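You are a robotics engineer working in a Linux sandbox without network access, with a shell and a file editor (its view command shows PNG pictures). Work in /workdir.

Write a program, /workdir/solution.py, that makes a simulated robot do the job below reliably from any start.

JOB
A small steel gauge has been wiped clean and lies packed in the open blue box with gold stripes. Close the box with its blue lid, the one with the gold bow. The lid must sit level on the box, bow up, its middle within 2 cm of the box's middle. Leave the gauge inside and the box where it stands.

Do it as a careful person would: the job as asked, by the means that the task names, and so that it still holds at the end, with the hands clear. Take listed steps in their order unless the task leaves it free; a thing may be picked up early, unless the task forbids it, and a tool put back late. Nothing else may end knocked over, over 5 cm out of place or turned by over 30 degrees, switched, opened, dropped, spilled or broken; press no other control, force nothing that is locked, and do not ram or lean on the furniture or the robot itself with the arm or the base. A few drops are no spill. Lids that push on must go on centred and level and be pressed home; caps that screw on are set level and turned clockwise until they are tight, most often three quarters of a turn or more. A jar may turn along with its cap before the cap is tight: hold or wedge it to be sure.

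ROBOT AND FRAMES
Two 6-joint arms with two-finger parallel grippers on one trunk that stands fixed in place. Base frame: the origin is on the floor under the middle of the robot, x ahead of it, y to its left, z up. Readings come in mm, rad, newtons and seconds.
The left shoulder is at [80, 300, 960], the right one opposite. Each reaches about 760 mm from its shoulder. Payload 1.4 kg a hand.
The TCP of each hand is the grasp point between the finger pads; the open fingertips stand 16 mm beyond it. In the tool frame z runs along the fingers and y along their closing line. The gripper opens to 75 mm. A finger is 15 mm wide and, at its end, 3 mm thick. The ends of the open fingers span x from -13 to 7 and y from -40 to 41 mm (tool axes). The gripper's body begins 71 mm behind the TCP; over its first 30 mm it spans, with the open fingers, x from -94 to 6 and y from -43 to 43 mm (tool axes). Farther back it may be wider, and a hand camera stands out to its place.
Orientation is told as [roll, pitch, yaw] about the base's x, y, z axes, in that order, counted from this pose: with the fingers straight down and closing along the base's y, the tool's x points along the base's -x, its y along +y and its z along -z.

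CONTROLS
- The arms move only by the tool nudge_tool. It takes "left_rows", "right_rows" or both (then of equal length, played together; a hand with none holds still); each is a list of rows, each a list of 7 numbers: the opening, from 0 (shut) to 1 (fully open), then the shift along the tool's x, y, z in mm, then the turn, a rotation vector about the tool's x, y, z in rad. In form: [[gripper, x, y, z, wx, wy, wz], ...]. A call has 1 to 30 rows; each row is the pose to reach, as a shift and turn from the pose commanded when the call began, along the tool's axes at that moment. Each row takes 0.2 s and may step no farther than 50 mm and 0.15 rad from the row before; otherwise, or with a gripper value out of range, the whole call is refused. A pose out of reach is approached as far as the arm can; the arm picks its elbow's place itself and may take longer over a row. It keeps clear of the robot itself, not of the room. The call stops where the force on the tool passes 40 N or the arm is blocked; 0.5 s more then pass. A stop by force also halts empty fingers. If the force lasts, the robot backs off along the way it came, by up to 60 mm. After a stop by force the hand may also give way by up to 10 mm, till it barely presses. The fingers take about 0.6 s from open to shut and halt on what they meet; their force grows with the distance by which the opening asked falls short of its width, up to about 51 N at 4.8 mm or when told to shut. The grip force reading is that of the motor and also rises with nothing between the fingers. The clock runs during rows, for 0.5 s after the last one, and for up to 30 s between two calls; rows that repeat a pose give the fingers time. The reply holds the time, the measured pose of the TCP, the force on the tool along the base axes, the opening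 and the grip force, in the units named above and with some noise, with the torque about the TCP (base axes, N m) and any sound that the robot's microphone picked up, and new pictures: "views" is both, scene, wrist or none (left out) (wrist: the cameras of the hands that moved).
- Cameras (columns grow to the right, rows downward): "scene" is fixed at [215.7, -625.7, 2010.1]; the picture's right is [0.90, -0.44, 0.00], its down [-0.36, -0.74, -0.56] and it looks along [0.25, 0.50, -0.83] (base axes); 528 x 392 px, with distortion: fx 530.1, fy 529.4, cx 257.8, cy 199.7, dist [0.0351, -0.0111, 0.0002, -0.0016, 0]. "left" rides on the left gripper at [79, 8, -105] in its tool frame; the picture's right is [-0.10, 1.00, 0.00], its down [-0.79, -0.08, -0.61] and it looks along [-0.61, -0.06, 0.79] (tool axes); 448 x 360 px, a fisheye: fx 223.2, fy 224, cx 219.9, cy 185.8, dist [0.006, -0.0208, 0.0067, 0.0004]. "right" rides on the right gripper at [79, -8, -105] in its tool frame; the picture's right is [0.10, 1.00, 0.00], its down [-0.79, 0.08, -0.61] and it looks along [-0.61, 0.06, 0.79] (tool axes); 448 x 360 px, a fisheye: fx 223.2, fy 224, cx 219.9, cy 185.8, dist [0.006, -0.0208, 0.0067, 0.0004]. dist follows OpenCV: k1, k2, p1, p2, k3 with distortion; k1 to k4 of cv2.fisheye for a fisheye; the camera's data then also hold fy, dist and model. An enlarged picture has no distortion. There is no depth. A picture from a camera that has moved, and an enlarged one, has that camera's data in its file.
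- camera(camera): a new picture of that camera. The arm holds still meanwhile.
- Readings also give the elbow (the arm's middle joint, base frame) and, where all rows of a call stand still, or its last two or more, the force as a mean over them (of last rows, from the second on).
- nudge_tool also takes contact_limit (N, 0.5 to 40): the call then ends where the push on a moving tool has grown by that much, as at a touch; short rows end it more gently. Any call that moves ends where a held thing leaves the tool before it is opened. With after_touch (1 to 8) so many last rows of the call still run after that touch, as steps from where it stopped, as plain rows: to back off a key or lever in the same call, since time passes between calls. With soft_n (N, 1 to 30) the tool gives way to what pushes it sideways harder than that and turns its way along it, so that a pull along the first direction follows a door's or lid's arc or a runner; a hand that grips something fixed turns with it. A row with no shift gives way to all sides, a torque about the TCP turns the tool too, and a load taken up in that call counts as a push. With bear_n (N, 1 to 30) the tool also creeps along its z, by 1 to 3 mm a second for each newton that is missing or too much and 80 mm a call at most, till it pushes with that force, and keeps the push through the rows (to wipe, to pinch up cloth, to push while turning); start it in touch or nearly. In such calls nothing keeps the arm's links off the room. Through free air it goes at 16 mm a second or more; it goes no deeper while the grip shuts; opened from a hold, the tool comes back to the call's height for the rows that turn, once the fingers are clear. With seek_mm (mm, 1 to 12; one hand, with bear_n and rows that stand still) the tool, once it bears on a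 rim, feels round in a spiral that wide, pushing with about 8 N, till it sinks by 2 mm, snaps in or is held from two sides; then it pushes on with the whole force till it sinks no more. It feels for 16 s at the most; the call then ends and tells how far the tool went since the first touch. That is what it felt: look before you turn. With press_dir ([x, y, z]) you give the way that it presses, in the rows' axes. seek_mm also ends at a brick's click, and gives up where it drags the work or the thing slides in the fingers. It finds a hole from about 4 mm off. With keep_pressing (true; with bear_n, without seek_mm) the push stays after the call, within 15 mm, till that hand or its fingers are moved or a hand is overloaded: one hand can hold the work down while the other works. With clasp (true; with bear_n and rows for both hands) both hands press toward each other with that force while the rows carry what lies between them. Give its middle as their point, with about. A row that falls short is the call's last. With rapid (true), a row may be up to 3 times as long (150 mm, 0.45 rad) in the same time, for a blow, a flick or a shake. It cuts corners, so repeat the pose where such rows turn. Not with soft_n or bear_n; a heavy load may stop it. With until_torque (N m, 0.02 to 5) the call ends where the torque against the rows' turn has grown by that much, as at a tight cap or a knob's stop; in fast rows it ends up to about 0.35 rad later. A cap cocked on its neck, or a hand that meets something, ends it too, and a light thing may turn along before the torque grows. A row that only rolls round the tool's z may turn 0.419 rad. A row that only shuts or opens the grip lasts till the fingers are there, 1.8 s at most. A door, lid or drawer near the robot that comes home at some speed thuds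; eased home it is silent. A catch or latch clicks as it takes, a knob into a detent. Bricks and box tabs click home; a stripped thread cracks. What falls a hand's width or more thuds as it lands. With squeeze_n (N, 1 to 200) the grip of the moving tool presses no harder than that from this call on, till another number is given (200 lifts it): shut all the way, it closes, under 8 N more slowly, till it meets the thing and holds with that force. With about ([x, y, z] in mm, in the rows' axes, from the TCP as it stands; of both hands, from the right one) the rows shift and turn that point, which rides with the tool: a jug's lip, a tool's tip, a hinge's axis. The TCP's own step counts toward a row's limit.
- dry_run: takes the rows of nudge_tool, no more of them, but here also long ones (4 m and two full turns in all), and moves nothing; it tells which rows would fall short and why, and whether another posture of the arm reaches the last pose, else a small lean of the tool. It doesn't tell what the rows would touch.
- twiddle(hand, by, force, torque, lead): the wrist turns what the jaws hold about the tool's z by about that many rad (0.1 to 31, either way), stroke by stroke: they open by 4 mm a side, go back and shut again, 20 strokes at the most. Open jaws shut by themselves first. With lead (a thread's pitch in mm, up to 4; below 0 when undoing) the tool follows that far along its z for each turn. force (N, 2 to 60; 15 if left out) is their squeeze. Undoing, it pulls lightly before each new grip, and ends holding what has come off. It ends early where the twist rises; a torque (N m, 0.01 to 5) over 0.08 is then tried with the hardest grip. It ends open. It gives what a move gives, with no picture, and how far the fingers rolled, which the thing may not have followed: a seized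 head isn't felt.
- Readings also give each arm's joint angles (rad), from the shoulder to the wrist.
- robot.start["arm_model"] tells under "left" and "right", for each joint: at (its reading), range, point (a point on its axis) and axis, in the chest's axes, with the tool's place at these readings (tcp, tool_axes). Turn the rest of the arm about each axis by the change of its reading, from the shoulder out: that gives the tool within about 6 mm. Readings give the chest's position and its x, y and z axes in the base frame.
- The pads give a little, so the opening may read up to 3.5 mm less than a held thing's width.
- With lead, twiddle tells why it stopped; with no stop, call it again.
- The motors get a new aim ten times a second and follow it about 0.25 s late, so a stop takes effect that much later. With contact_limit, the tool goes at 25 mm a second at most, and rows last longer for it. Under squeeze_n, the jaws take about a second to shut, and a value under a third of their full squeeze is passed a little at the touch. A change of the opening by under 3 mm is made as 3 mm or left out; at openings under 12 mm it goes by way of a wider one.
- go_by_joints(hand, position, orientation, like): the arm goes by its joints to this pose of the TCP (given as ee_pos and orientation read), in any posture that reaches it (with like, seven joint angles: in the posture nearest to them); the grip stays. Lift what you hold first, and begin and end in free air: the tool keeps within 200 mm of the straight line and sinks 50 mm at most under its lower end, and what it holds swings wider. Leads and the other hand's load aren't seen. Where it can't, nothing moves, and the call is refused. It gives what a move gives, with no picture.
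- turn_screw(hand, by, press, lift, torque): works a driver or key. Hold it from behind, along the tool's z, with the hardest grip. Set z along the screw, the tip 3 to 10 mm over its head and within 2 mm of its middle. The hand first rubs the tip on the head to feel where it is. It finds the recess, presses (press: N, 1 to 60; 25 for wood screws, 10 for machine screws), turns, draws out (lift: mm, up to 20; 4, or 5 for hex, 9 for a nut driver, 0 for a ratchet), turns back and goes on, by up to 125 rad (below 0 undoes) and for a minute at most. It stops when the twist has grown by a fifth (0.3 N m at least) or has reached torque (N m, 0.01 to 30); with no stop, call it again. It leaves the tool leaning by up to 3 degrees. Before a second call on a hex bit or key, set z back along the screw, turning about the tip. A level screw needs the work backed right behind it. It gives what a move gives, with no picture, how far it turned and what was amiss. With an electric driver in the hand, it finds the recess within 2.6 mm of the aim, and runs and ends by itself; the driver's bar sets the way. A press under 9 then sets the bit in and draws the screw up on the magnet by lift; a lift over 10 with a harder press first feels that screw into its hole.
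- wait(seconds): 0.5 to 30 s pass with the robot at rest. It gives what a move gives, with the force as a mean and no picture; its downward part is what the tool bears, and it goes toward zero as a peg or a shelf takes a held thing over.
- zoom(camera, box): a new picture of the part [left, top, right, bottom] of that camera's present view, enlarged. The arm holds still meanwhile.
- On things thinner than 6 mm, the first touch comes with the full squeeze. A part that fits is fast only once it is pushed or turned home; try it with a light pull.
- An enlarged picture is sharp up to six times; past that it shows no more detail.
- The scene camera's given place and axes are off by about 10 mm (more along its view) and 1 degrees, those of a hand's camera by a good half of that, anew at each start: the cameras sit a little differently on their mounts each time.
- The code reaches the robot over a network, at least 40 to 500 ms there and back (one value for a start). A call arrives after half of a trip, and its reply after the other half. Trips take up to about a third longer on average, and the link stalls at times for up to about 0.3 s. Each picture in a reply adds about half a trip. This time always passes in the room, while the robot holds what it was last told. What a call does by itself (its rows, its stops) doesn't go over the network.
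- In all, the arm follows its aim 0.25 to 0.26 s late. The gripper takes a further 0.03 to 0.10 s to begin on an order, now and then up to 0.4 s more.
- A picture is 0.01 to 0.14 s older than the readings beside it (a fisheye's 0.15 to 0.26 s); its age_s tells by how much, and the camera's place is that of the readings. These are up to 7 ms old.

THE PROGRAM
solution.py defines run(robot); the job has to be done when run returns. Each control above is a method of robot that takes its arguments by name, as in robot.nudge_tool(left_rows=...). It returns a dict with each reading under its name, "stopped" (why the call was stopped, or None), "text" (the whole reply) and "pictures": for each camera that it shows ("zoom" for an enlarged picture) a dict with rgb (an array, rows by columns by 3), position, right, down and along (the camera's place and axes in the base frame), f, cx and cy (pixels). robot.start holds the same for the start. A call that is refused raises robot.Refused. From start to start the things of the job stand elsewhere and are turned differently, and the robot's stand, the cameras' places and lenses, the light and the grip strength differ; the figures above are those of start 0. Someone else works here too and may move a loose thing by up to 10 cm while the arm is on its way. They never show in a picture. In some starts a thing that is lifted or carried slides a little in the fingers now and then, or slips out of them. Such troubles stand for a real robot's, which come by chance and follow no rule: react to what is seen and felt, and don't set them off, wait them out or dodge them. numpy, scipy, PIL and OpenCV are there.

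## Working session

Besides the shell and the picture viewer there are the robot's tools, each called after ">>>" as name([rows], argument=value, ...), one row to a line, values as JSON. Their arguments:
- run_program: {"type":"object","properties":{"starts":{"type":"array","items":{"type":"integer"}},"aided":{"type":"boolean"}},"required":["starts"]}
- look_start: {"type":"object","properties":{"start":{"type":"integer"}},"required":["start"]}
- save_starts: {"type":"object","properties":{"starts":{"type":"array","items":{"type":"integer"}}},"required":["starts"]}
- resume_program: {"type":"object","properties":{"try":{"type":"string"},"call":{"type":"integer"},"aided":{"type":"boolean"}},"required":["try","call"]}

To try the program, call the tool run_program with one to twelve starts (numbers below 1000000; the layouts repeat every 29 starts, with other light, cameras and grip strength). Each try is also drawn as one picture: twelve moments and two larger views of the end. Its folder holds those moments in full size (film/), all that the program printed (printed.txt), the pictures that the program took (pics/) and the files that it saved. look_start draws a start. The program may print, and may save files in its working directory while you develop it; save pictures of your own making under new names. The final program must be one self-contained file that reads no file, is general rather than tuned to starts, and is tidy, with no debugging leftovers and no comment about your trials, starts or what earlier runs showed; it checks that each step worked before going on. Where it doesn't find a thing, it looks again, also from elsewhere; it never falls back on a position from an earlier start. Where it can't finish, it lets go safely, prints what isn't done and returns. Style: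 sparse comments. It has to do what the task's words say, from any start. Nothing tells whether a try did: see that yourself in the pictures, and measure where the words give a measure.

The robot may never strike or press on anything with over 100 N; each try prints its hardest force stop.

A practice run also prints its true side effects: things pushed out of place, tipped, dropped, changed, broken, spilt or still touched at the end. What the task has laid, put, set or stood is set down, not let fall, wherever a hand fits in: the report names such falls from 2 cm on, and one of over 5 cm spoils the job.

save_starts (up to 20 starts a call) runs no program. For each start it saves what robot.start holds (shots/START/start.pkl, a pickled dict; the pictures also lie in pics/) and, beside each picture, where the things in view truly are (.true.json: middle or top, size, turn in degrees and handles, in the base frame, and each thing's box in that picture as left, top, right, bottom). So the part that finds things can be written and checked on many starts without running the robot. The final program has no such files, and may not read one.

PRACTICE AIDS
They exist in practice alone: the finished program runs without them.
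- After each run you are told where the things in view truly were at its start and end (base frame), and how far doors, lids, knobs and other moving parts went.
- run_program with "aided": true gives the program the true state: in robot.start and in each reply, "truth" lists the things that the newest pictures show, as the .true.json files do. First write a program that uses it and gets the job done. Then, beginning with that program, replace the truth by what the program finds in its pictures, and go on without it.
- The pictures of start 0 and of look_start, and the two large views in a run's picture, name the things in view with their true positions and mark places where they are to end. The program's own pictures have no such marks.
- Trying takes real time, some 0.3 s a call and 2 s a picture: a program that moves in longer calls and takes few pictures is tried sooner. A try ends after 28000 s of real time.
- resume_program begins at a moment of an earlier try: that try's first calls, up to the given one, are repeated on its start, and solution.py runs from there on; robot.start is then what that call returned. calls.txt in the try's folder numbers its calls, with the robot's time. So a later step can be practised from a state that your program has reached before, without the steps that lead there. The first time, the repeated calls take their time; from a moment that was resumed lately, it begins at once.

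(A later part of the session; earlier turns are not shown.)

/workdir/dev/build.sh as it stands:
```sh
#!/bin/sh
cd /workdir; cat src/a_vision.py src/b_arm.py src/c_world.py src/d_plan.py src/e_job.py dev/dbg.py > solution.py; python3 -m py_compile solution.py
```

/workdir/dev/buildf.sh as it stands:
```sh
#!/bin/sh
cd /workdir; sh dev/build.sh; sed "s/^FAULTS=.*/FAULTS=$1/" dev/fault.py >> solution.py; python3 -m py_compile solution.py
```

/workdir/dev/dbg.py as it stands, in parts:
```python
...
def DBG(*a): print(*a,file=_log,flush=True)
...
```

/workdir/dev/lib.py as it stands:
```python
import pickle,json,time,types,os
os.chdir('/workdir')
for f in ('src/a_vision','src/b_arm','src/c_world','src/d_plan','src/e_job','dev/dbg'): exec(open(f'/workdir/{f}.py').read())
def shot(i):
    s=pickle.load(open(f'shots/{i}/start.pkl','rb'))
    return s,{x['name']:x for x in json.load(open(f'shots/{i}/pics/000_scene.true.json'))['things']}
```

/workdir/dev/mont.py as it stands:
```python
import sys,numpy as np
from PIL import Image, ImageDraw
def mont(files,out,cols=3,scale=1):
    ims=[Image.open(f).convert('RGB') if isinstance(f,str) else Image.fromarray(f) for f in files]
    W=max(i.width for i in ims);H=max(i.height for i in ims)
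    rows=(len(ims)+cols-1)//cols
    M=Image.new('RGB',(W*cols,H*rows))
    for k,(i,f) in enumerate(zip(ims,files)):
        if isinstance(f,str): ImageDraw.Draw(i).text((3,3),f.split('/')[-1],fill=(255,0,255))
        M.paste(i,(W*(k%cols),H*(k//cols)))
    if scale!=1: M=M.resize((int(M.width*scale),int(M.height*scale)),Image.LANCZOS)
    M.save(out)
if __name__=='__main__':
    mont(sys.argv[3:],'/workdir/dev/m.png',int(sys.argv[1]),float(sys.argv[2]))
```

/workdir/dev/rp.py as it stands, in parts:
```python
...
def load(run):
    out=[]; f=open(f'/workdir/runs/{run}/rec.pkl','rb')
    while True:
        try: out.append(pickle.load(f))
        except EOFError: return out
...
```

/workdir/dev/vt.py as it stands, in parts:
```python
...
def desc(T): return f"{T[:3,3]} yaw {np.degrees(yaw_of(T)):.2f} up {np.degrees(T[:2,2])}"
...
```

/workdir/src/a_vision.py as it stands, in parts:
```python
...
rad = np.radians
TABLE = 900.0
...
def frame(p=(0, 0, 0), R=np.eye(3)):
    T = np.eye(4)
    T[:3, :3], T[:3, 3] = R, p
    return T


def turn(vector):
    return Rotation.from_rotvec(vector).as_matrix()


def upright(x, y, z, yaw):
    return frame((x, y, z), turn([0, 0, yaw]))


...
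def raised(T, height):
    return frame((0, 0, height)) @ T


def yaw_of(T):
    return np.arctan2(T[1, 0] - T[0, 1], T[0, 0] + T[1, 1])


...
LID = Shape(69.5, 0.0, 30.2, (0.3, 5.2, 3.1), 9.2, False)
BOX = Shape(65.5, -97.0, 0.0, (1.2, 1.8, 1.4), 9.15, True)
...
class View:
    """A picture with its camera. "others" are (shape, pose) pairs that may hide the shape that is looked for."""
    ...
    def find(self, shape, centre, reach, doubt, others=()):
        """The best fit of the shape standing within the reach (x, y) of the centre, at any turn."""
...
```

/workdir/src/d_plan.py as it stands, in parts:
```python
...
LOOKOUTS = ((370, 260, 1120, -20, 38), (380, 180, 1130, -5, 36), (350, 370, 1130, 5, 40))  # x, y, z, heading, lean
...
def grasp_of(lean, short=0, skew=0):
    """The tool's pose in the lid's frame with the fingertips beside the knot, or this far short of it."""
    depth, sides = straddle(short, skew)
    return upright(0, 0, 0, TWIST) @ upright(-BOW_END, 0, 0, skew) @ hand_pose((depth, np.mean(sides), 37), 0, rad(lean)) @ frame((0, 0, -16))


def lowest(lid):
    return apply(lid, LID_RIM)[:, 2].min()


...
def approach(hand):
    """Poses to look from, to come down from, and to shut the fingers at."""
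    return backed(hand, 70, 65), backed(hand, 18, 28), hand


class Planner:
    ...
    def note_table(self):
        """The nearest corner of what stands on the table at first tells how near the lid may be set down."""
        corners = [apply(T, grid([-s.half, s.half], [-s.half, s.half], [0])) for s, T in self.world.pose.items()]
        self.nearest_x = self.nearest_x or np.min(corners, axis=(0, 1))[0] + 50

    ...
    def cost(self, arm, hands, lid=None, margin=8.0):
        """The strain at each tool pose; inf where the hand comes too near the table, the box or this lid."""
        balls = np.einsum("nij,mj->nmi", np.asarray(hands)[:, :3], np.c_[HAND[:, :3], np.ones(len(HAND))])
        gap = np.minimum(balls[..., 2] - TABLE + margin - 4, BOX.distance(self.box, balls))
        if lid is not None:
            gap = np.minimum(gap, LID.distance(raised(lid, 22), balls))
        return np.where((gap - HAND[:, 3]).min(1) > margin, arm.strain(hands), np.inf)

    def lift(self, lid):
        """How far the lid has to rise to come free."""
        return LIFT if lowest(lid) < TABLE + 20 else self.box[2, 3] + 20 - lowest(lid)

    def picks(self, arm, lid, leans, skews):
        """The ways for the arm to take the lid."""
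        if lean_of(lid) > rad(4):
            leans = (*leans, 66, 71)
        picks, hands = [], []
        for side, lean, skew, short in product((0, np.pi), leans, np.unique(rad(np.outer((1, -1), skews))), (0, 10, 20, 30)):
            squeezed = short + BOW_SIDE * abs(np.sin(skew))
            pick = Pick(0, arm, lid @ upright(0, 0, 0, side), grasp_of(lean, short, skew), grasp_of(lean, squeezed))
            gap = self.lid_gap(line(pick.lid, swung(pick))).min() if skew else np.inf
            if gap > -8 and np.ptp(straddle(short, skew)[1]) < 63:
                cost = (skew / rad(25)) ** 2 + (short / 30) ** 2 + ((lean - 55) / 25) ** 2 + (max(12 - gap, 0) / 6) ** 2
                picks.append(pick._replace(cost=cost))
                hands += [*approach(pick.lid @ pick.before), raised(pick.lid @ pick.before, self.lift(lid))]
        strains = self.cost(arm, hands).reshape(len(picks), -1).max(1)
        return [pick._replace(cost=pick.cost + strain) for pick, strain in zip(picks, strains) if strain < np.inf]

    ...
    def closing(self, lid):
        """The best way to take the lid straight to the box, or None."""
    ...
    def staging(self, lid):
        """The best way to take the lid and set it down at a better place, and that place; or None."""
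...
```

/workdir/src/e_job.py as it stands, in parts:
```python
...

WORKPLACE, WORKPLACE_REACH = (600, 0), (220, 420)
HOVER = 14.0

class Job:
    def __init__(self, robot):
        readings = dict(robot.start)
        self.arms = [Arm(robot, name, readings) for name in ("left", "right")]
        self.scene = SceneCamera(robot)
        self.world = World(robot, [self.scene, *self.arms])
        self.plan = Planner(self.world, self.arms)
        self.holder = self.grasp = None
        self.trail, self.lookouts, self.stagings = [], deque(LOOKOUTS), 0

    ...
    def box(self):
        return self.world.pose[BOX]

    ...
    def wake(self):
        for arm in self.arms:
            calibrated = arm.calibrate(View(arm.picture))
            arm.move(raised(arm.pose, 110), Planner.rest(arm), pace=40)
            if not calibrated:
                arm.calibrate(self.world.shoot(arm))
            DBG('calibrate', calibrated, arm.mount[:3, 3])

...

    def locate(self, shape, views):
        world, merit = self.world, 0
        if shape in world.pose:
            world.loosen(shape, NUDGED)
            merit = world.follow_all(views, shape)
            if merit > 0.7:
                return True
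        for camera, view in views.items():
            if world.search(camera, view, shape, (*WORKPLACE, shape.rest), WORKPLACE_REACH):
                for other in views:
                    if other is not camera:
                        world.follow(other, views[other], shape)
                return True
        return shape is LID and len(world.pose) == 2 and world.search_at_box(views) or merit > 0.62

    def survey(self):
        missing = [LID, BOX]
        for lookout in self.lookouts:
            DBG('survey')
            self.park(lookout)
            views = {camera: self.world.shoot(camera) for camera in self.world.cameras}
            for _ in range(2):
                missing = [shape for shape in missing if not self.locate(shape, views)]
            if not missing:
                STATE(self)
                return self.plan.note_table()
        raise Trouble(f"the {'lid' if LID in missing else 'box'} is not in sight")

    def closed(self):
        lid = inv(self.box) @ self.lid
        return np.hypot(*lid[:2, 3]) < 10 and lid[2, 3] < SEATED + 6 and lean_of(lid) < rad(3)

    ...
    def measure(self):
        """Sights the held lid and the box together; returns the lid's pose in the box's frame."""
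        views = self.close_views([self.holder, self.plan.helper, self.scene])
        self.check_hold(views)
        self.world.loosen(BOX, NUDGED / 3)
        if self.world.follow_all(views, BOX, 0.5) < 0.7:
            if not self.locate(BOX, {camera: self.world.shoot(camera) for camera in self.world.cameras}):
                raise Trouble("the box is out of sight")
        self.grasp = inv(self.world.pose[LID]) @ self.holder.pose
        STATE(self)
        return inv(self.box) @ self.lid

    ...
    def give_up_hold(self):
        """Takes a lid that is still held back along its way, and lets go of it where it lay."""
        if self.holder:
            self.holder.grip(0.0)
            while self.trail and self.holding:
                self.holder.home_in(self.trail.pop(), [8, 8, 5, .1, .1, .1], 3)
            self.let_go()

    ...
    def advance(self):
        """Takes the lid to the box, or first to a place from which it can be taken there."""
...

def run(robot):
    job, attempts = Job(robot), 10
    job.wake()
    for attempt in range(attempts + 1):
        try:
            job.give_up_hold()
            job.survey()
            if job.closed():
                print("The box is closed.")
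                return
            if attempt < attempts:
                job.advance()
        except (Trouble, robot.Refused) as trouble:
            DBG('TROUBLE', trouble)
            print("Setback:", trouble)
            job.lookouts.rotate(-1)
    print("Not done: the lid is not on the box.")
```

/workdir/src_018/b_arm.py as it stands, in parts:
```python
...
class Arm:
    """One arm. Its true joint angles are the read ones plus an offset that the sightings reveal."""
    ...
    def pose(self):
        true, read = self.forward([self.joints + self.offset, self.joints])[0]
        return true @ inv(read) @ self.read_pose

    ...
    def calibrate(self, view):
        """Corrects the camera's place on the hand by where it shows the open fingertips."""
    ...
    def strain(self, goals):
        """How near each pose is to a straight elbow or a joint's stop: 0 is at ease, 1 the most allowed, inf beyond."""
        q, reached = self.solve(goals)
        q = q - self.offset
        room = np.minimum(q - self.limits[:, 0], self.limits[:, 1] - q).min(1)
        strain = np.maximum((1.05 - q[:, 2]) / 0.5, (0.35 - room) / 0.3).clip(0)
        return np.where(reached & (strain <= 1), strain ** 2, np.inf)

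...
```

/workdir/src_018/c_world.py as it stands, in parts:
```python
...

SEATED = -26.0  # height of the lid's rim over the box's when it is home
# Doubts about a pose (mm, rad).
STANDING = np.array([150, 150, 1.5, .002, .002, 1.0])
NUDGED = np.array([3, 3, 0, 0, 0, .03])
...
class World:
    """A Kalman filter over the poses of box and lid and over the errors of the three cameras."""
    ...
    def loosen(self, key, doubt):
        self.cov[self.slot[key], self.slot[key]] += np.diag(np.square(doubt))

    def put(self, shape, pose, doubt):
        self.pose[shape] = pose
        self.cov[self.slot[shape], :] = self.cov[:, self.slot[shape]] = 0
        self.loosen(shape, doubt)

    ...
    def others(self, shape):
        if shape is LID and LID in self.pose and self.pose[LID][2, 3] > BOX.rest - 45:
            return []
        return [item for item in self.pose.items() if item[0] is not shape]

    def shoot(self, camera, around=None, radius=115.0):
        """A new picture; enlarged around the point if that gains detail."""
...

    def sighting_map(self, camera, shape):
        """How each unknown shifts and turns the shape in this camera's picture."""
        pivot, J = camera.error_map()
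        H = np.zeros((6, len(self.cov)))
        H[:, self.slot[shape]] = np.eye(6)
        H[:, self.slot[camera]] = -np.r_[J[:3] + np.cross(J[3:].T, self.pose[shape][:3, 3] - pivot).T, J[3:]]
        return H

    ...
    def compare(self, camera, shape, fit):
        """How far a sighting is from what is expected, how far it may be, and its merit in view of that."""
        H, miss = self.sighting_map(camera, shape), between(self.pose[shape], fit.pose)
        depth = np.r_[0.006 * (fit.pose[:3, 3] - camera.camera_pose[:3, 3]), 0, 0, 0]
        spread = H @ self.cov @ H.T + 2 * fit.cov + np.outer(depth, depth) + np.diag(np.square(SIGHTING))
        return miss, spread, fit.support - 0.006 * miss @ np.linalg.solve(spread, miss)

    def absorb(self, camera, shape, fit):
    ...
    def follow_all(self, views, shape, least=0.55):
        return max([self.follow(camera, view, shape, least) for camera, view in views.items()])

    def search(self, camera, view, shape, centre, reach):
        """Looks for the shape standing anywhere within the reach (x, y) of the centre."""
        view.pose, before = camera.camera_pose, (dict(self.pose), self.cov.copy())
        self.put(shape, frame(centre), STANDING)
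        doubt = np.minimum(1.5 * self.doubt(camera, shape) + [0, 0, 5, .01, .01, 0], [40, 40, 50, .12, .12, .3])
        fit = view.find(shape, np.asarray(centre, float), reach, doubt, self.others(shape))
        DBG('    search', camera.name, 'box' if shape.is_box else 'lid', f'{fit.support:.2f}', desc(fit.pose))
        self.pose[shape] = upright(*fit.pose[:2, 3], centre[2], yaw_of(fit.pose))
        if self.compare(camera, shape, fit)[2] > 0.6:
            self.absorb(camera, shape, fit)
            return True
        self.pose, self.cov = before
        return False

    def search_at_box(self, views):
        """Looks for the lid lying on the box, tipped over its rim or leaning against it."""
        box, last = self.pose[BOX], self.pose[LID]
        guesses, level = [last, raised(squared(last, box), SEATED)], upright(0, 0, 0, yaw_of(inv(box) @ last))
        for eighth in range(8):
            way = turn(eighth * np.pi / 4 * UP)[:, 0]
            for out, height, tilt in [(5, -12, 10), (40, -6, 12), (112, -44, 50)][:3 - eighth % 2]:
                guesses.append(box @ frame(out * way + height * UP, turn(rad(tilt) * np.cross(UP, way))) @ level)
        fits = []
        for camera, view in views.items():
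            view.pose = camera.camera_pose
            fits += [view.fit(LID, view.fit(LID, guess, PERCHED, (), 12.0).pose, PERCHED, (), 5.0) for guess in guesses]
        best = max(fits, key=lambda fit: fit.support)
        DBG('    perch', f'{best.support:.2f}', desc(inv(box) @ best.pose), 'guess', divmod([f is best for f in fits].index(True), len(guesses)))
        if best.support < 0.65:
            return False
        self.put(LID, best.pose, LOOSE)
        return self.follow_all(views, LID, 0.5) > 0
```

>>> run_program(starts=[3,15,11,6], aided=true)

```text
start 3: the program ran to its end; ended at 181 s after 93 calls; force stops 0; side effects: none; picture: runs/020_start3/film.png
truly, at the start (base frame, mm): box lid middle [550.0, -87.0, 926.0], turned -73.0 degrees; gift box middle [610.0, 200.0, 948.0], turned 90.0 degrees; lobe gauge middle [599.0, 200.0, 907.0], turned 90.0 degrees; flat-nose pliers moving handle middle [748.0, 250.0, 905.0], turned to 5.0 degrees (shut 0.0, open 30.0); resin pendant middle [720.0, -90.0, 902.0], turned 90.0 degrees; swivel clasp middle [779.0, -334.0, 903.0], turned 84.0 degrees; dice keyring middle [776.0, -272.0, 909.0], turned 83.0 degrees; flower charm middle [779.0, -396.0, 904.0], turned 89.0 degrees; resin bear keyring middle [782.0, -210.0, 915.0], turned 83.0 degrees; composing table bead cupboard door middle [474.0, 375.0, 485.0], turned to 0.0 degrees (shut 0.0, open 105.0); composing table cord cupboard door middle [474.0, -175.0, 485.0], turned to 0.0 degrees (shut 0.0, open 105.0); star charm middle [779.0, -458.0, 904.0], turned 99.0 degrees
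truly, at the end (base frame, mm): box lid middle [610.0, 169.0, 1006.0], turned 0.0 degrees; gift box middle [610.0, 200.0, 948.0], turned 90.0 degrees; lobe gauge middle [599.0, 200.0, 907.0], turned 90.0 degrees; resin pendant middle [720.0, -90.0, 902.0], turned 90.0 degrees
truly, parts that move: flat-nose pliers moving handle turns from 0 (shut) to 30 (open) degrees: 5 at the start, 5 to 5 on the way, 5 at the end; composing table bead cupboard door turns from 0 (shut) to 105 (open) degrees: 0 at the start, 0 to 0 on the way, 0 at the end; composing table cord cupboard door turns from 0 (shut) to 105 (open) degrees: 0 at the start, 0 to 0 on the way, 0 at the end; round-nose pliers moving handle turns from 0 (shut) to 30 (open) degrees: 5 at the start, 5 to 5 on the way, 5 at the end; bead scale tare key slides from 0 (shut) to 3 (open) mm: -0 at the start, -0 to -0 on the way, -0 at the end
Setback: injected drop
Setback: no hand can take the lid where it lies
Setback: no hand can take the lid where it lies
Setback: no hand can take the lid where it lies
Setback: no hand can take the lid where it lies
Setback: no hand can take the lid where it lies
Setback: no hand can take the lid where it lies
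Setback: no hand can take the lid where it lies
Setback: no hand can take the lid where it lies
Setback: no hand can take the lid where it lies
Not done: the lid is not on the box.

start 15: the program ran to its end; ended at 893 s after 195 calls; force stops 0; side effects: gift box lid was dropped, not set down; picture: runs/020_start15/film.png
truly, at the start (base frame, mm): box lid middle [530.0, 30.0, 926.0], turned -176.0 degrees; gift box middle [527.0, 200.0, 948.0], turned 90.0 degrees; lobe gauge middle [516.0, 200.0, 907.0], turned 90.0 degrees; resin pendant middle [637.0, -90.0, 902.0], turned 90.0 degrees; flat-nose pliers moving handle middle [665.0, 250.0, 905.0], turned to 5.0 degrees (shut 0.0, open 30.0); flat-nose pliers middle [655.0, 278.0, 905.0], turned 170.0 degrees; round-nose pliers moving handle middle [673.0, 335.0, 905.0], turned to 5.0 degrees (shut 0.0, open 30.0); round-nose pliers middle [651.0, 360.0, 905.0], turned -175.0 degrees; resin pendant middle [712.0, -90.0, 902.0], turned 90.0 degrees; swivel clasp middle [779.0, -334.0, 903.0], turned 84.0 degrees; dice keyring middle [776.0, -272.0, 909.0], turned 83.0 degrees; flower charm middle [779.0, -396.0, 904.0], turned 89.0 degrees; resin bear keyring middle [782.0, -210.0, 915.0], turned 83.0 degrees; star charm middle [779.0, -458.0, 904.0], turned 99.0 degrees; composing table cord cupboard door middle [474.0, -175.0, 485.0], turned to 0.0 degrees (shut 0.0, open 105.0); composing table bead cupboard door middle [474.0, 375.0, 485.0], turned to 0.0 degrees (shut 0.0, open 105.0)
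truly, at the end (base frame, mm): box lid middle [530.0, -21.0, 927.0], turned -179.0 degrees; gift box middle [527.0, 200.0, 948.0], turned 90.0 degrees; lobe gauge middle [516.0, 200.0, 907.0], turned 90.0 degrees; flat-nose pliers moving handle middle [665.0, 250.0, 905.0], turned to 5.0 degrees (shut 0.0, open 30.0); flat-nose pliers middle [655.0, 278.0, 905.0], turned 170.0 degrees; resin pendant middle [637.0, -90.0, 902.0], turned 90.0 degrees; round-nose pliers moving handle middle [673.0, 335.0, 905.0], turned to 5.0 degrees (shut 0.0, open 30.0); round-nose pliers middle [651.0, 360.0, 905.0], turned -175.0 degrees; resin pendant middle [712.0, -90.0, 902.0], turned 90.0 degrees
truly, parts that move: flat-nose pliers moving handle turns from 0 (shut) to 30 (open) degrees: 5 at the start, 5 to 5 on the way, 5 at the end; round-nose pliers moving handle turns from 0 (shut) to 30 (open) degrees: 5 at the start, 5 to 5 on the way, 5 at the end; composing table cord cupboard door turns from 0 (shut) to 105 (open) degrees: 0 at the start, 0 to 0 on the way, 0 at the end; composing table bead cupboard door turns from 0 (shut) to 105 (open) degrees: 0 at the start, 0 to 0 on the way, 0 at the end; bead scale tare key slides from 0 (shut) to 3 (open) mm: -0 at the start, -0 to -0 on the way, -0 at the end
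Setback: injected drop
Setback: the lid is not in sight
Setback: the lid is not in sight
Setback: the lid is not in sight
Setback: the lid is not in sight
Setback: the lid is not in sight
Setback: the lid is not in sight
Setback: the lid is not in sight
Setback: the lid is not in sight
Setback: the lid is not in sight
Setback: the lid is not in sight
Not done: the lid is not on the box.

start 11: the program ran to its end; ended at 237 s after 121 calls; force stops 0; side effects: none; picture: runs/020_start11/film.png
truly, at the start (base frame, mm): box lid middle [526.0, -5.0, 926.0], turned 28.0 degrees; gift box middle [553.0, 200.0, 948.0], turned 90.0 degrees; lobe gauge middle [542.0, 200.0, 907.0], turned 90.0 degrees; resin pendant middle [663.0, -90.0, 902.0], turned 90.0 degrees; flat-nose pliers moving handle middle [691.0, 250.0, 905.0], turned to 5.0 degrees (shut 0.0, open 30.0); flat-nose pliers middle [681.0, 278.0, 905.0], turned 170.0 degrees; round-nose pliers moving handle middle [699.0, 335.0, 905.0], turned to 5.0 degrees (shut 0.0, open 30.0); swivel clasp middle [779.0, -334.0, 903.0], turned 84.0 degrees; round-nose pliers middle [677.0, 360.0, 905.0], turned -175.0 degrees; resin pendant middle [738.0, -90.0, 902.0], turned 90.0 degrees; dice keyring middle [776.0, -272.0, 909.0], turned 83.0 degrees; flower charm middle [779.0, -396.0, 904.0], turned 89.0 degrees; resin bear keyring middle [782.0, -210.0, 915.0], turned 83.0 degrees; composing table cord cupboard door middle [474.0, -175.0, 485.0], turned to 0.0 degrees (shut 0.0, open 105.0); star charm middle [779.0, -458.0, 904.0], turned 99.0 degrees; composing table bead cupboard door middle [474.0, 375.0, 485.0], turned to 0.0 degrees (shut 0.0, open 105.0)
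truly, at the end (base frame, mm): box lid middle [554.0, 200.0, 997.0], turned 0.0 degrees; gift box middle [553.0, 200.0, 948.0], turned 90.0 degrees; resin pendant middle [663.0, -90.0, 902.0], turned 90.0 degrees; flat-nose pliers moving handle middle [691.0, 250.0, 905.0], turned to 5.0 degrees (shut 0.0, open 30.0); flat-nose pliers middle [681.0, 278.0, 905.0], turned 170.0 degrees; round-nose pliers moving handle middle [699.0, 335.0, 905.0], turned to 5.0 degrees (shut 0.0, open 30.0); round-nose pliers middle [677.0, 360.0, 905.0], turned -175.0 degrees; resin pendant middle [738.0, -90.0, 902.0], turned 90.0 degrees; bead mat middle [753.0, 100.0, 902.0], turned 90.0 degrees
truly, parts that move: flat-nose pliers moving handle turns from 0 (shut) to 30 (open) degrees: 5 at the start, 5 to 5 on the way, 5 at the end; round-nose pliers moving handle turns from 0 (shut) to 30 (open) degrees: 5 at the start, 5 to 5 on the way, 5 at the end; composing table cord cupboard door turns from 0 (shut) to 105 (open) degrees: 0 at the start, 0 to 0 on the way, 0 at the end; composing table bead cupboard door turns from 0 (shut) to 105 (open) degrees: 0 at the start, 0 to 0 on the way, 0 at the end; bead scale tare key slides from 0 (shut) to 3 (open) mm: -0 at the start, -0 to -0 on the way, -0 at the end
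Setback: injected drop
The box is closed.

start 6: the program ran to its end; ended at 197 s after 120 calls; force stops 0; side effects: none; picture: runs/020_start6/film.png
truly, at the start (base frame, mm): box lid middle [549.0, -118.0, 926.0], turned -29.0 degrees; gift box middle [555.0, 150.0, 948.0], turned 90.0 degrees; lobe gauge middle [544.0, 150.0, 907.0], turned 90.0 degrees; round-nose pliers middle [679.0, 310.0, 905.0], turned -175.0 degrees; round-nose pliers moving handle middle [701.0, 285.0, 905.0], turned to 5.0 degrees (shut 0.0, open 30.0); resin pendant middle [665.0, -140.0, 902.0], turned 90.0 degrees; flat-nose pliers middle [683.0, 228.0, 905.0], turned 170.0 degrees; flat-nose pliers moving handle middle [693.0, 200.0, 905.0], turned to 5.0 degrees (shut 0.0, open 30.0); resin pendant middle [740.0, -140.0, 902.0], turned 90.0 degrees; dice keyring middle [776.0, -322.0, 909.0], turned 83.0 degrees; swivel clasp middle [779.0, -384.0, 903.0], turned 84.0 degrees; resin bear keyring middle [782.0, -260.0, 915.0], turned 83.0 degrees; composing table bead cupboard door middle [474.0, 325.0, 485.0], turned to 0.0 degrees (shut 0.0, open 105.0); composing table cord cupboard door middle [474.0, -225.0, 485.0], turned to 0.0 degrees (shut 0.0, open 105.0); flower charm middle [779.0, -446.0, 904.0], turned 89.0 degrees; bead mat middle [755.0, 50.0, 902.0], turned 90.0 degrees
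truly, at the end (base frame, mm): box lid middle [555.0, 150.0, 997.0], turned 0.0 degrees; gift box middle [555.0, 150.0, 948.0], turned 90.0 degrees; resin pendant middle [665.0, -140.0, 902.0], turned 90.0 degrees; flat-nose pliers moving handle middle [693.0, 200.0, 905.0], turned to 5.0 degrees (shut 0.0, open 30.0); flat-nose pliers middle [683.0, 228.0, 905.0], turned 170.0 degrees; round-nose pliers moving handle middle [701.0, 285.0, 905.0], turned to 5.0 degrees (shut 0.0, open 30.0); round-nose pliers middle [679.0, 310.0, 905.0], turned -175.0 degrees; resin pendant middle [740.0, -140.0, 902.0], turned 90.0 degrees
truly, parts that move: round-nose pliers moving handle turns from 0 (shut) to 30 (open) degrees: 5 at the start, 5 to 5 on the way, 5 at the end; flat-nose pliers moving handle turns from 0 (shut) to 30 (open) degrees: 5 at the start, 5 to 5 on the way, 5 at the end; composing table bead cupboard door turns from 0 (shut) to 105 (open) degrees: 0 at the start, 0 to 0 on the way, 0 at the end; composing table cord cupboard door turns from 0 (shut) to 105 (open) degrees: 0 at the start, 0 to 0 on the way, 0 at the end; bead scale tare key slides from 0 (shut) to 3 (open) mm: -0 at the start, -0 to -0 on the way, -0 at the end
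Setback: injected drop
The box is closed.
```

```bash
cd /workdir; for s in 3 15 11 6; do echo == $s; sh dev/s.sh 020_start$s 150 | sed -n '/FAULT/,$p' | grep -E "take|perch|TROUBLE|STOPPED|t=|survey" | head -8; done; ls runs/020_start15/film; python3 - <<'P'
import sys,glob; sys.path.insert(0,'/workdir/dev')
from mont import mont
f=[sorted(glob.glob(f'/workdir/runs/020_start{s}/pics/*scene.png'))[-1] for s in (3,15)]+[sorted(glob.glob(f'/workdir/runs/020_start15/pics/*left.png'))[-1]]
mont(f,'/workdir/dev/m.png',3,.9)
P
```

```text
== 3
TROUBLE injected drop
survey
 t=82 box [617.2 200. 997.1] rel [186.7 103.9 -96.6] yaw 158.2 up [-0. -0.1] || box 610,200 y90 rel 0,-31,-17 y0 t15
TROUBLE no hand can take the lid where it lies
survey
    perch 0.76 [2.1 -27. -21.6] yaw 178.6 up [0.9 -14.9] guess (1, 16)
 t=101 box [617.9 199.6 997. ] rel [0.3 -23.9 -17.2] yaw -180.0 up [0.3 -14.6] || box 610,200 y90 rel 0,-31,-17 y0 t15
TROUBLE no hand can take the lid where it lies
== 15
TROUBLE injected drop
survey
    perch 0.35 [-44.8 9. -3. ] yaw -0.6 up [-18.7 1.1] guess (0, 13)
    perch 0.35 [-46.6 9.1 -0.4] yaw 0.5 up [-18.6 0.7] guess (0, 13)
survey
    perch 0.26 [20.7 -103.5 -38.7] yaw -10.1 up [-0.8 -44.7] guess (2, 19)
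    perch 0.26 [20.7 -103.5 -38.7] yaw -10.1 up [-0.8 -44.7] guess (2, 19)
survey
== 11
TROUBLE injected drop
survey
 t=90 box [547.5 210.5 998.3] rel [13.7 -10.2 -4.1] yaw 8.8 up [13.8 -11.5] || box 553,200 y90 rel 20,-15,-4 y11 t18
take left cost 0.21 lean 66 skew 0 x -7
 t=119 box [547.8 211.2 998.2] rel [13.5 -10. 48.6] yaw 10.3 up [14.1 -10.9] || box 553,200 y90 rel 20,-15,48 y12 t18
 t=130 box [547.5 210.2 998.3] rel [-1. -0.6 26.8] yaw 0.3 up [0.2 -0.4] || box 553,200 y90 rel -1,-1,27 y0 t0
 t=138 box [547.2 209.4 998.3] rel [-2.9 2.7 19. ] yaw 1.5 up [-0. -0.3] || box 553,200 y90 rel -1,3,20 y0 t0
 t=146 box [547.3 209.9 998.3] rel [0.1 0.3 17.7] yaw -1.3 up [-0. 0.3] || box 553,200 y90 rel 0,1,18 y-1 t1
== 6
TROUBLE injected drop
survey
 t=90 box [552.3 155.9 997.3] rel [3.3 -156.4 -97.4] yaw -0.0 up [0. -0.] || box 555,150 y90 rel 3,-156,-97 y0 t0
take left cost 0.11 lean 61 skew 0 x -6
 t=116 box [551.7 155.1 997.4] rel [5. -156.9 -68.9] yaw 0.3 up [-0. 0.2] || box 555,150 y90 rel 4,-157,-69 y0 t0
 t=126 box [552.3 155.4 997. ] rel [-16.5 -156.7 30.8] yaw 0.2 up [-0.2 0.3] || box 555,150 y90 rel -18,-156,30 y0 t0
 t=140 box [553. 154.4 997.1] rel [-2.5 -4.8 34.7] yaw -0.2 up [-0.1 0.3] || box 555,150 y90 rel -2,-4,35 y0 t1
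 t=147 box [552.9 153.9 997.2] rel [-2.9 2.2 22.1] yaw -0.3 up [-0.2 0.7] || box 555,150 y90 rel -3,3,22 y0 t1
00_0s.png
01_43s.png
02_81s.png
03_209s.png
04_299s.png
05_379s.png
06_460s.png
07_552s.png
08_658s.png
09_766s.png
10_845s.png
11_893s.png
```

View /workdir/dev/m.png

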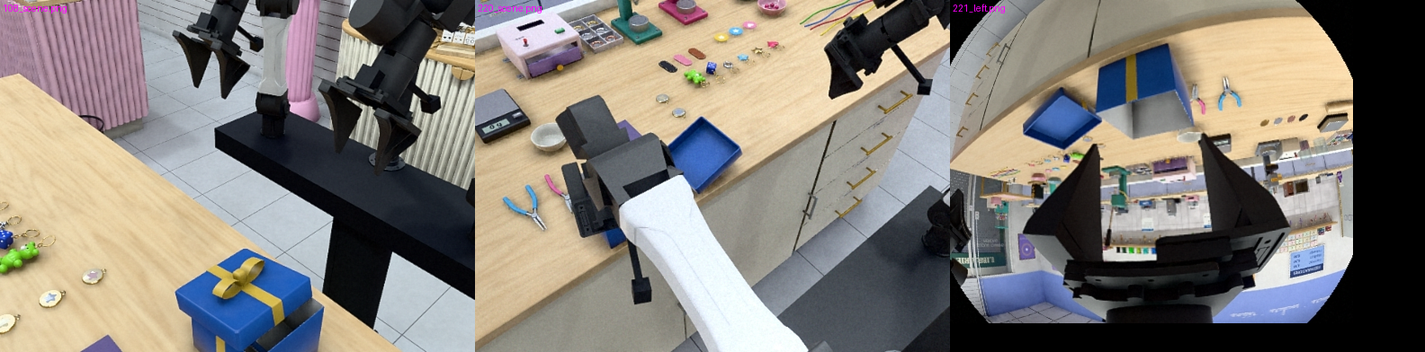

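```bash
cd /workdir; sed -n '/FAULT/,$p' runs/020_start3/dbg.txt | head -16 | cut -c1-150; cat > dev/p7.py <<'P'
exec(open('/workdir/dev/lib.py').read())
s,d=shot(3); r=types.SimpleNamespace(start=s)
arms=[Arm(r,n,dict(s)) for n in ('left','right')]; w=World(r,arms)
w.pose[BOX]=upright(618,200,997,0); w.pose[LID]=upright(550,-87,900,0); P=Planner(w,arms); P.note_table()
lid=w.pose[BOX]@frame((0,-24,-17),turn([rad(15),0,0])); a=arms[0]
print(P.lift(lid), lowest(lid))
for lean in (54,61,66,71):
  for short in (0,20):
    h=lid@grasp_of(lean,short); hs=[*approach(h),raised(h,P.lift(lid))]
    print(lean,short,a.strain(hs),P.cost(a,hs))
print(P.closing(lid), P.staging(lid))
P
python3 dev/p7.py
```

```text
FAULT 610
TROUBLE injected drop
survey
#39    miss scene lid 0.30 -0.07
#40    miss left lid 0.47 -0.60
#41    miss right lid 0.35 -0.21
    search scene lid 0.00 [600.   0. 900.] yaw 0.0 up [0. 0.]
    search left lid 0.70 [642.2 163.3 950.1] yaw 90.7 up [-2.5 -1. ]
    search right lid 0.65 [780.6 283.3 908.7] yaw 159.7 up [-0.5 -2.1]
    see right lid 0.65 0.63 [ 0.   0.   8.7  2.1 -0.5  0. ] [20.6 14.7  8.2  1.1  1.4  2.8]
#42    miss scene lid 0.00 -0.00
#43    miss left lid 0.00 -0.01
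#44    miss scene box 0.19 -2.73
#45    miss left box 0.47 -1.66
#46    see right box 0.64 0.62 [-0.9 -5.4 -6.  -0.5  0.6 -0.2] [2.3 2.7 2.1 0.7 0.6 0.7]
    search scene box 0.17 [469.  173.  995.9] yaw 13.9 up [1.4 0.4]
54.98792363462519 962.0120763653748
54 0 [0.  0.  0.  0.3] [0.  0.  inf 0.3]
54 20 [0. 0. 0. 0.] [ 0.  0. inf  0.]
61 0 [0. 0. 0. 0.] [ 0.  0. inf  0.]
61 20 [0. 0. 0. 0.] [ 0.  0. inf  0.]
66 0 [0. 0. 0. 0.] [ 0.  0. inf  0.]
66 20 [0. 0. 0. 0.] [ 0.  0. inf  0.]
71 0 [0. 0. 0. 0.] [ 0.  0. inf  0.]
71 20 [0. 0. 0. 0.] [ 0.  0. inf  0.]
None None
```

```bash
cd /workdir; python3 - <<'P'
import glob,re,json,numpy as np
for f in sorted(glob.glob('/workdir/runs/01[0-9]_start*/dbg.txt')+glob.glob('/workdir/runs/02*_start*/dbg.txt')):
    n=int(f.split('start')[1].split('/')[0])
    L=open(f).read().split('\n')
    i=[k for k,l in enumerate(L) if l.startswith('  t=')]
    if not i: continue
    i=i[0]
    t=re.findall(r'\(\[(.*?)\]',L[i+1])
    d={x['name']:x for x in json.load(open(f'/workdir/shots/{n%29}/pics/000_scene.true.json'))['things']}
    s=''
    if len(t)==2:
        e=[np.linalg.norm(np.array(t[k].split(','),float)-d[m]['centre']) for k,m in enumerate(('gift box','box lid'))]
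        if max(e)>2: s=f'MOVED {e}'
    # first detections
    det=[]
    for k,l in enumerate(L[:i]):
        if 'search' in l and 'see' in L[k+1] :
            det.append(l.split()[1][0]+l.split()[2][0]+L[k+1].split()[4][1:]+'+'+str(sum('see' in x for x in L[k+2:k+4])))
    print(f.split('/')[3][1:].replace('_start','/'),*det,s,end=' | ')
P
```

```text
10/0 slhi+1 sbhi+2  | 11/3 slhi+2 sbhi+2  | 11/6 llhi+1 sbhi+2  | 12/13 sl.89+2 sb.70+2  | 12/24 sl.78+0 sb.74+2  | 12/9 ll.68+1 sb.83+2  | 13/13 sl.89+2 sb.70+2  | 13/20 sl.77+2 sb.71+2  | 13/24 sl.78+0 sb.74+2  | 13/7 sl.91+2 sb.76+2  | 15/13 sl.89+2 sb.70+2  | 15/24 sl.78+0 sb.74+2  | 15/26 sl.86+2 sb.79+2  | 15/7 sl.91+2 sb.76+2  | 16/18 sl.81+2 sb.79+2  | 16/24 sl.78+0 sb.73+2  | 16/9 ll.67+1 sb.83+2  | 17/41 sl.83+2 lb.90+1  | 17/43 sb.68+2 ll.78+1  | 17/45 sl.82+1 sb.68+2  | 17/46 sl.93+2 sb.75+2  | 17/48 sl.88+2 sb.81+2  | 17/50 sl.88+2 sb.80+2  | 17/51 sl.89+2 sb.90+2  | 17/52 sl.85+1 lb.86+1  | 17/54 ll.82+1 sb.71+2  | 17/56 sl.82+2 lb.84+1  | 18/1001 sl.68+2 sb.88+2  | 18/20002 sl.81+2 sb.79+2  | 18/300004 sl.76+2 sb.74+2  | 18/4242 sl.76+2 sb.65+2  | 18/53 lb.78+1 ll.79+1  | 18/777 sl.92+1 sb.87+2  | 19/111 sl.82+0 sb.72+2  | 19/53 lb.77+1 ll.73+1  | 19/82 sl.86+1 sb.73+2  | 20/11 lb.77+1 ll.73+2  | 20/15 lb.81+1 ll.78+1  | 20/3 sl.87+2 sb.87+2  | 20/6 ll.77+2 sb.74+2  | 
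```

```bash
cd /workdir; python3 - <<'P'
p='src/c_world.py'; s=open(p).read()
a=s.index('    def search(self'); b=s.index('    def search_at_box')
s=s[:a]+'''    def search(self, views, shape):
        """Looks for the shape standing anywhere on the table; a weak sighting needs a second one."""
        poses, cov, centre = self.pose, self.cov, np.r_[WORKPLACE, shape.rest]
        for camera, view in views.items():
            self.pose, self.cov, view.pose = dict(poses), cov.copy(), camera.camera_pose
            self.put(shape, frame(centre), STANDING)
            doubt = np.minimum(1.5 * self.doubt(camera, shape) + [0, 0, 5, .01, .01, 0], [40, 40, 50, .12, .12, .3])
            fit = view.find(shape, centre, WORKPLACE_REACH, doubt, self.others(shape))
            DBG('    search', camera.name, 'box' if shape.is_box else 'lid', f'{fit.support:.2f}', desc(fit.pose))
            self.pose[shape] = upright(*fit.pose[:2, 3], shape.rest, yaw_of(fit.pose))
            merit = self.compare(camera, shape, fit)[2]
            if merit > 0.6:
                self.absorb(camera, shape, fit)
                if self.follow_all({other: views[other] for other in views if other is not camera}, shape) or merit > 0.72:
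                    return True
        self.pose, self.cov = poses, cov
        return False

'''+s[b:]
s=s.replace('''SEATED = -26.0''','''WORKPLACE, WORKPLACE_REACH = (600, 0), (220, 420)
SEATED = -26.0''')
s=s.replace('''    def search_at_box(self, views):
        """Looks for the lid lying on the box, tipped over its rim or leaning against it."""
''','''    def search_at_box(self, views):
        """Looks for the lid lying on the box, tipped over its rim or leaning against it."""
''')
s+='''
    def locate(self, views, shape):
        """Looks for the shape where it was, then wherever it may have got to."""
        if shape not in self.pose:
            return self.search(views, shape)
        self.loosen(shape, NUDGED)
        merit = self.follow_all(views, shape)
        searches = [lambda: self.search(views, shape)]
        if shape is LID and BOX in self.pose:
            was_lifted = self.pose[LID][2, 3] > TABLE + 50
            searches.insert(0 if was_lifted else 1, lambda: self.search_at_box(views))
        return merit > 0.7 or any(search() for search in searches) or merit > 0.62
'''
open(p,'w').write(s)
p='src/e_job.py'; s=open(p).read()
s=s.replace('WORKPLACE, WORKPLACE_REACH = (600, 0), (220, 420)\n','')
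a=s.index('    def locate(self'); b=s.index('    def survey')
s=s[:a]+s[b:]
s=s.replace('self.locate(shape, views)','self.world.locate(views, shape)')
s=s.replace('''            if not self.locate(BOX, {camera: self.world.shoot(camera) for camera in self.world.cameras}):''','''            if not self.world.locate(self.world.overview(), BOX):''')
s=s.replace('views = {camera: self.world.shoot(camera) for camera in self.world.cameras}','views = self.world.overview()')
a=s.index('def run(robot)')
s=s[:a]+'''def run(robot):
    job, setbacks = Job(robot), []
    for attempts_left in reversed(range(12)):
        try:
            job.wake()
            job.give_up_hold()
            if len(setbacks) > 3 and len(set(setbacks[-4:])) == 1:
                break
            job.survey()
            if job.closed():
                print("The box is closed.")
                return
            if attempts_left:
                job.advance()
        except (Trouble, robot.Refused) as trouble:
            DBG('TROUBLE', trouble)
            print("Setback:", trouble)
            setbacks.append(str(trouble))
            job.lookouts.rotate(-1)
    print("Not done: the lid is not on the box.")
'''
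s=s.replace('''        for arm in self.arms:
            calibrated = arm.calibrate(View(arm.picture))
''','''        while self.asleep:
            arm = self.asleep.pop(0)
            calibrated = arm.calibrate(View(arm.picture))
''')
s=s.replace("self.trail, self.lookouts, self.stagings = [], deque(LOOKOUTS), 0","self.asleep, self.lookouts, self.trail, self.stagings = list(self.arms), deque(LOOKOUTS), [], 0")
open(p,'w').write(s)
p='src/c_world.py'; s=open(p).read()
s=s.replace('''    def sighting_map(self''','''    def overview(self):
        return {camera: self.shoot(camera) for camera in self.cameras}

    def sighting_map(self''')
open(p,'w').write(s)
p='src/d_plan.py'; s=open(p).read()
s=s.replace('''        strains = self.cost(arm, hands).reshape''','''        strains = self.cost(arm, hands, margin=8 if lowest(lid) < TABLE + 20 else -4).reshape''')
s=s.replace("balls[..., 2] - TABLE + margin - 4","balls[..., 2] - TABLE + margin - 4")
open(p,'w').write(s)
P
python3 dev/p7.py | tail -1 | cut -c1-100;  sh dev/buildf.sh "{610:(0,-25,20,0),616:(22,0,20,0),595:(-22,0,20,0),503:(0,-125,30,5)}"
```

```text
       [  0. ,   0. ,   0. ,   1. ]]))
```

>>> run_program(starts=[3,25,22,9], aided=true)

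```text
start 3: the program ran to its end; ended at 184 s after 95 calls; force stops 0; side effects: none; picture: runs/021_start3/film.png
truly, at the start (base frame, mm): box lid middle [550.0, -87.0, 926.0], turned -73.0 degrees; gift box middle [610.0, 200.0, 948.0], turned 90.0 degrees; lobe gauge middle [599.0, 200.0, 907.0], turned 90.0 degrees; flat-nose pliers moving handle middle [748.0, 250.0, 905.0], turned to 5.0 degrees (shut 0.0, open 30.0); resin pendant middle [720.0, -90.0, 902.0], turned 90.0 degrees; swivel clasp middle [779.0, -334.0, 903.0], turned 84.0 degrees; dice keyring middle [776.0, -272.0, 909.0], turned 83.0 degrees; flower charm middle [779.0, -396.0, 904.0], turned 89.0 degrees; resin bear keyring middle [782.0, -210.0, 915.0], turned 83.0 degrees; composing table bead cupboard door middle [474.0, 375.0, 485.0], turned to 0.0 degrees (shut 0.0, open 105.0); composing table cord cupboard door middle [474.0, -175.0, 485.0], turned to 0.0 degrees (shut 0.0, open 105.0); star charm middle [779.0, -458.0, 904.0], turned 99.0 degrees
truly, at the end (base frame, mm): box lid middle [609.0, 200.0, 997.0], turned -1.0 degrees; gift box middle [609.0, 200.0, 948.0], turned 90.0 degrees; resin pendant middle [720.0, -90.0, 902.0], turned 90.0 degrees; flat-nose pliers moving handle middle [748.0, 250.0, 905.0], turned to 5.0 degrees (shut 0.0, open 30.0)
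truly, parts that move: flat-nose pliers moving handle turns from 0 (shut) to 30 (open) degrees: 5 at the start, 5 to 5 on the way, 5 at the end; composing table bead cupboard door turns from 0 (shut) to 105 (open) degrees: 0 at the start, 0 to 0 on the way, 0 at the end; composing table cord cupboard door turns from 0 (shut) to 105 (open) degrees: 0 at the start, 0 to 0 on the way, 0 at the end; round-nose pliers moving handle turns from 0 (shut) to 30 (open) degrees: 5 at the start, 5 to 5 on the way, 5 at the end; bead scale tare key slides from 0 (shut) to 3 (open) mm: -0 at the start, -0 to -0 on the way, -0 at the end
Setback: injected drop
The box is closed.

start 25: the program ran to its end; ended at 182 s after 109 calls; force stops 0; side effects: none; picture: runs/021_start25/film.png
truly, at the start (base frame, mm): box lid middle [595.0, -75.0, 926.0], turned 148.0 degrees; gift box middle [616.0, 150.0, 948.0], turned 90.0 degrees; lobe gauge middle [605.0, 150.0, 907.0], turned 90.0 degrees; round-nose pliers middle [740.0, 310.0, 905.0], turned -175.0 degrees; round-nose pliers moving handle middle [762.0, 285.0, 905.0], turned to 5.0 degrees (shut 0.0, open 30.0); resin pendant middle [726.0, -140.0, 902.0], turned 90.0 degrees; flat-nose pliers middle [744.0, 228.0, 905.0], turned 170.0 degrees; flat-nose pliers moving handle middle [754.0, 200.0, 905.0], turned to 5.0 degrees (shut 0.0, open 30.0); swivel clasp middle [779.0, -384.0, 903.0], turned 84.0 degrees; resin bear keyring middle [782.0, -260.0, 915.0], turned 83.0 degrees; composing table bead cupboard door middle [474.0, 325.0, 485.0], turned to 0.0 degrees (shut 0.0, open 105.0); composing table cord cupboard door middle [474.0, -225.0, 485.0], turned to 0.0 degrees (shut 0.0, open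 105.0); flower charm middle [779.0, -446.0, 904.0], turned 89.0 degrees; star charm middle [779.0, -508.0, 904.0], turned 99.0 degrees
truly, at the end (base frame, mm): box lid middle [615.0, 150.0, 997.0], turned -180.0 degrees; gift box middle [616.0, 150.0, 948.0], turned 90.0 degrees; resin pendant middle [726.0, -140.0, 902.0], turned 90.0 degrees; flat-nose pliers moving handle middle [754.0, 200.0, 905.0], turned to 5.0 degrees (shut 0.0, open 30.0); flat-nose pliers middle [744.0, 228.0, 905.0], turned 170.0 degrees
truly, parts that move: round-nose pliers moving handle turns from 0 (shut) to 30 (open) degrees: 5 at the start, 5 to 5 on the way, 5 at the end; flat-nose pliers moving handle turns from 0 (shut) to 30 (open) degrees: 5 at the start, 5 to 5 on the way, 5 at the end; composing table bead cupboard door turns from 0 (shut) to 105 (open) degrees: 0 at the start, 0 to 0 on the way, 0 at the end; composing table cord cupboard door turns from 0 (shut) to 105 (open) degrees: 0 at the start, 0 to 0 on the way, 0 at the end
Setback: injected drop
The box is closed.

start 22: the program ran to its end; ended at 194 s after 108 calls; force stops 0; side effects: none; picture: runs/021_start22/film.png
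truly, at the start (base frame, mm): box lid middle [578.0, -154.0, 926.0], turned -55.0 degrees; gift box middle [595.0, 200.0, 948.0], turned 90.0 degrees; lobe gauge middle [584.0, 200.0, 907.0], turned 90.0 degrees; flat-nose pliers moving handle middle [733.0, 250.0, 905.0], turned to 5.0 degrees (shut 0.0, open 30.0); resin pendant middle [705.0, -90.0, 902.0], turned 90.0 degrees; composing table bead cupboard door middle [524.0, 375.0, 485.0], turned to 0.0 degrees (shut 0.0, open 105.0); resin pendant middle [780.0, -90.0, 902.0], turned 90.0 degrees; composing table cord cupboard door middle [524.0, -175.0, 485.0], turned to 0.0 degrees (shut 0.0, open 105.0); bead mat middle [795.0, 100.0, 902.0], turned 90.0 degrees; swivel clasp middle [829.0, -334.0, 903.0], turned 84.0 degrees
truly, at the end (base frame, mm): box lid middle [596.0, 200.0, 997.0], turned 0.0 degrees; gift box middle [596.0, 200.0, 948.0], turned 90.0 degrees; round-nose pliers middle [719.0, 360.0, 905.0], turned -175.0 degrees
truly, parts that move: flat-nose pliers moving handle turns from 0 (shut) to 30 (open) degrees: 5 at the start, 5 to 5 on the way, 5 at the end; composing table bead cupboard door turns from 0 (shut) to 105 (open) degrees: 0 at the start, 0 to 0 on the way, 0 at the end; composing table cord cupboard door turns from 0 (shut) to 105 (open) degrees: 0 at the start, 0 to 0 on the way, 0 at the end; round-nose pliers moving handle turns from 0 (shut) to 30 (open) degrees: 5 at the start, 5 to 5 on the way, 5 at the end; bead scale tare key slides from 0 (shut) to 3 (open) mm: -0 at the start, -0 to -0 on the way, -0 at the end
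Setback: the lid is no longer where it was
Setback: injected drop
The box is closed.

start 9: the program ran to its end; ended at 197 s after 108 calls; force stops 0; side effects: none; picture: runs/021_start9/film.png
truly, at the start (base frame, mm): box lid middle [507.0, -136.0, 926.0], turned 1.0 degrees; gift box middle [503.0, 150.0, 948.0], turned 90.0 degrees; lobe gauge middle [492.0, 150.0, 907.0], turned 90.0 degrees; round-nose pliers middle [627.0, 310.0, 905.0], turned -175.0 degrees; round-nose pliers moving handle middle [649.0, 285.0, 905.0], turned to 5.0 degrees (shut 0.0, open 30.0); flat-nose pliers middle [631.0, 228.0, 905.0], turned 170.0 degrees; flat-nose pliers moving handle middle [641.0, 200.0, 905.0], turned to 5.0 degrees (shut 0.0, open 30.0); resin pendant middle [613.0, -140.0, 902.0], turned 90.0 degrees; resin pendant middle [688.0, -140.0, 902.0], turned 90.0 degrees; bead mat middle [703.0, 50.0, 902.0], turned 90.0 degrees; resin pendant middle [763.0, -140.0, 902.0], turned 90.0 degrees; dice keyring middle [776.0, -322.0, 909.0], turned 83.0 degrees; resin bear keyring middle [782.0, -260.0, 915.0], turned 83.0 degrees; swivel clasp middle [779.0, -384.0, 903.0], turned 84.0 degrees; composing table bead cupboard door middle [474.0, 325.0, 485.0], turned to 0.0 degrees (shut 0.0, open 105.0); composing table cord cupboard door middle [474.0, -225.0, 485.0], turned to 0.0 degrees (shut 0.0, open 105.0)
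truly, at the end (base frame, mm): box lid middle [503.0, 150.0, 997.0], turned 0.0 degrees; gift box middle [503.0, 150.0, 948.0], turned 90.0 degrees; resin pendant middle [613.0, -140.0, 902.0], turned 90.0 degrees; flat-nose pliers moving handle middle [641.0, 200.0, 905.0], turned to 5.0 degrees (shut 0.0, open 30.0); flat-nose pliers middle [631.0, 228.0, 905.0], turned 170.0 degrees; round-nose pliers moving handle middle [649.0, 285.0, 905.0], turned to 5.0 degrees (shut 0.0, open 30.0); round-nose pliers middle [627.0, 310.0, 905.0], turned -175.0 degrees; resin pendant middle [688.0, -140.0, 902.0], turned 90.0 degrees; bead mat middle [703.0, 50.0, 902.0], turned 90.0 degrees; resin pendant middle [763.0, -140.0, 902.0], turned 90.0 degrees
truly, parts that move: round-nose pliers moving handle turns from 0 (shut) to 30 (open) degrees: 5 at the start, 5 to 5 on the way, 5 at the end; flat-nose pliers moving handle turns from 0 (shut) to 30 (open) degrees: 5 at the start, 5 to 5 on the way, 5 at the end; composing table bead cupboard door turns from 0 (shut) to 105 (open) degrees: 0 at the start, 0 to 0 on the way, 0 at the end; composing table cord cupboard door turns from 0 (shut) to 105 (open) degrees: 0 at the start, 0 to 0 on the way, 0 at the end; bead scale tare key slides from 0 (shut) to 3 (open) mm: -0 at the start, -0 to -0 on the way, -0 at the end
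Setback: injected drop
The box is closed.
```

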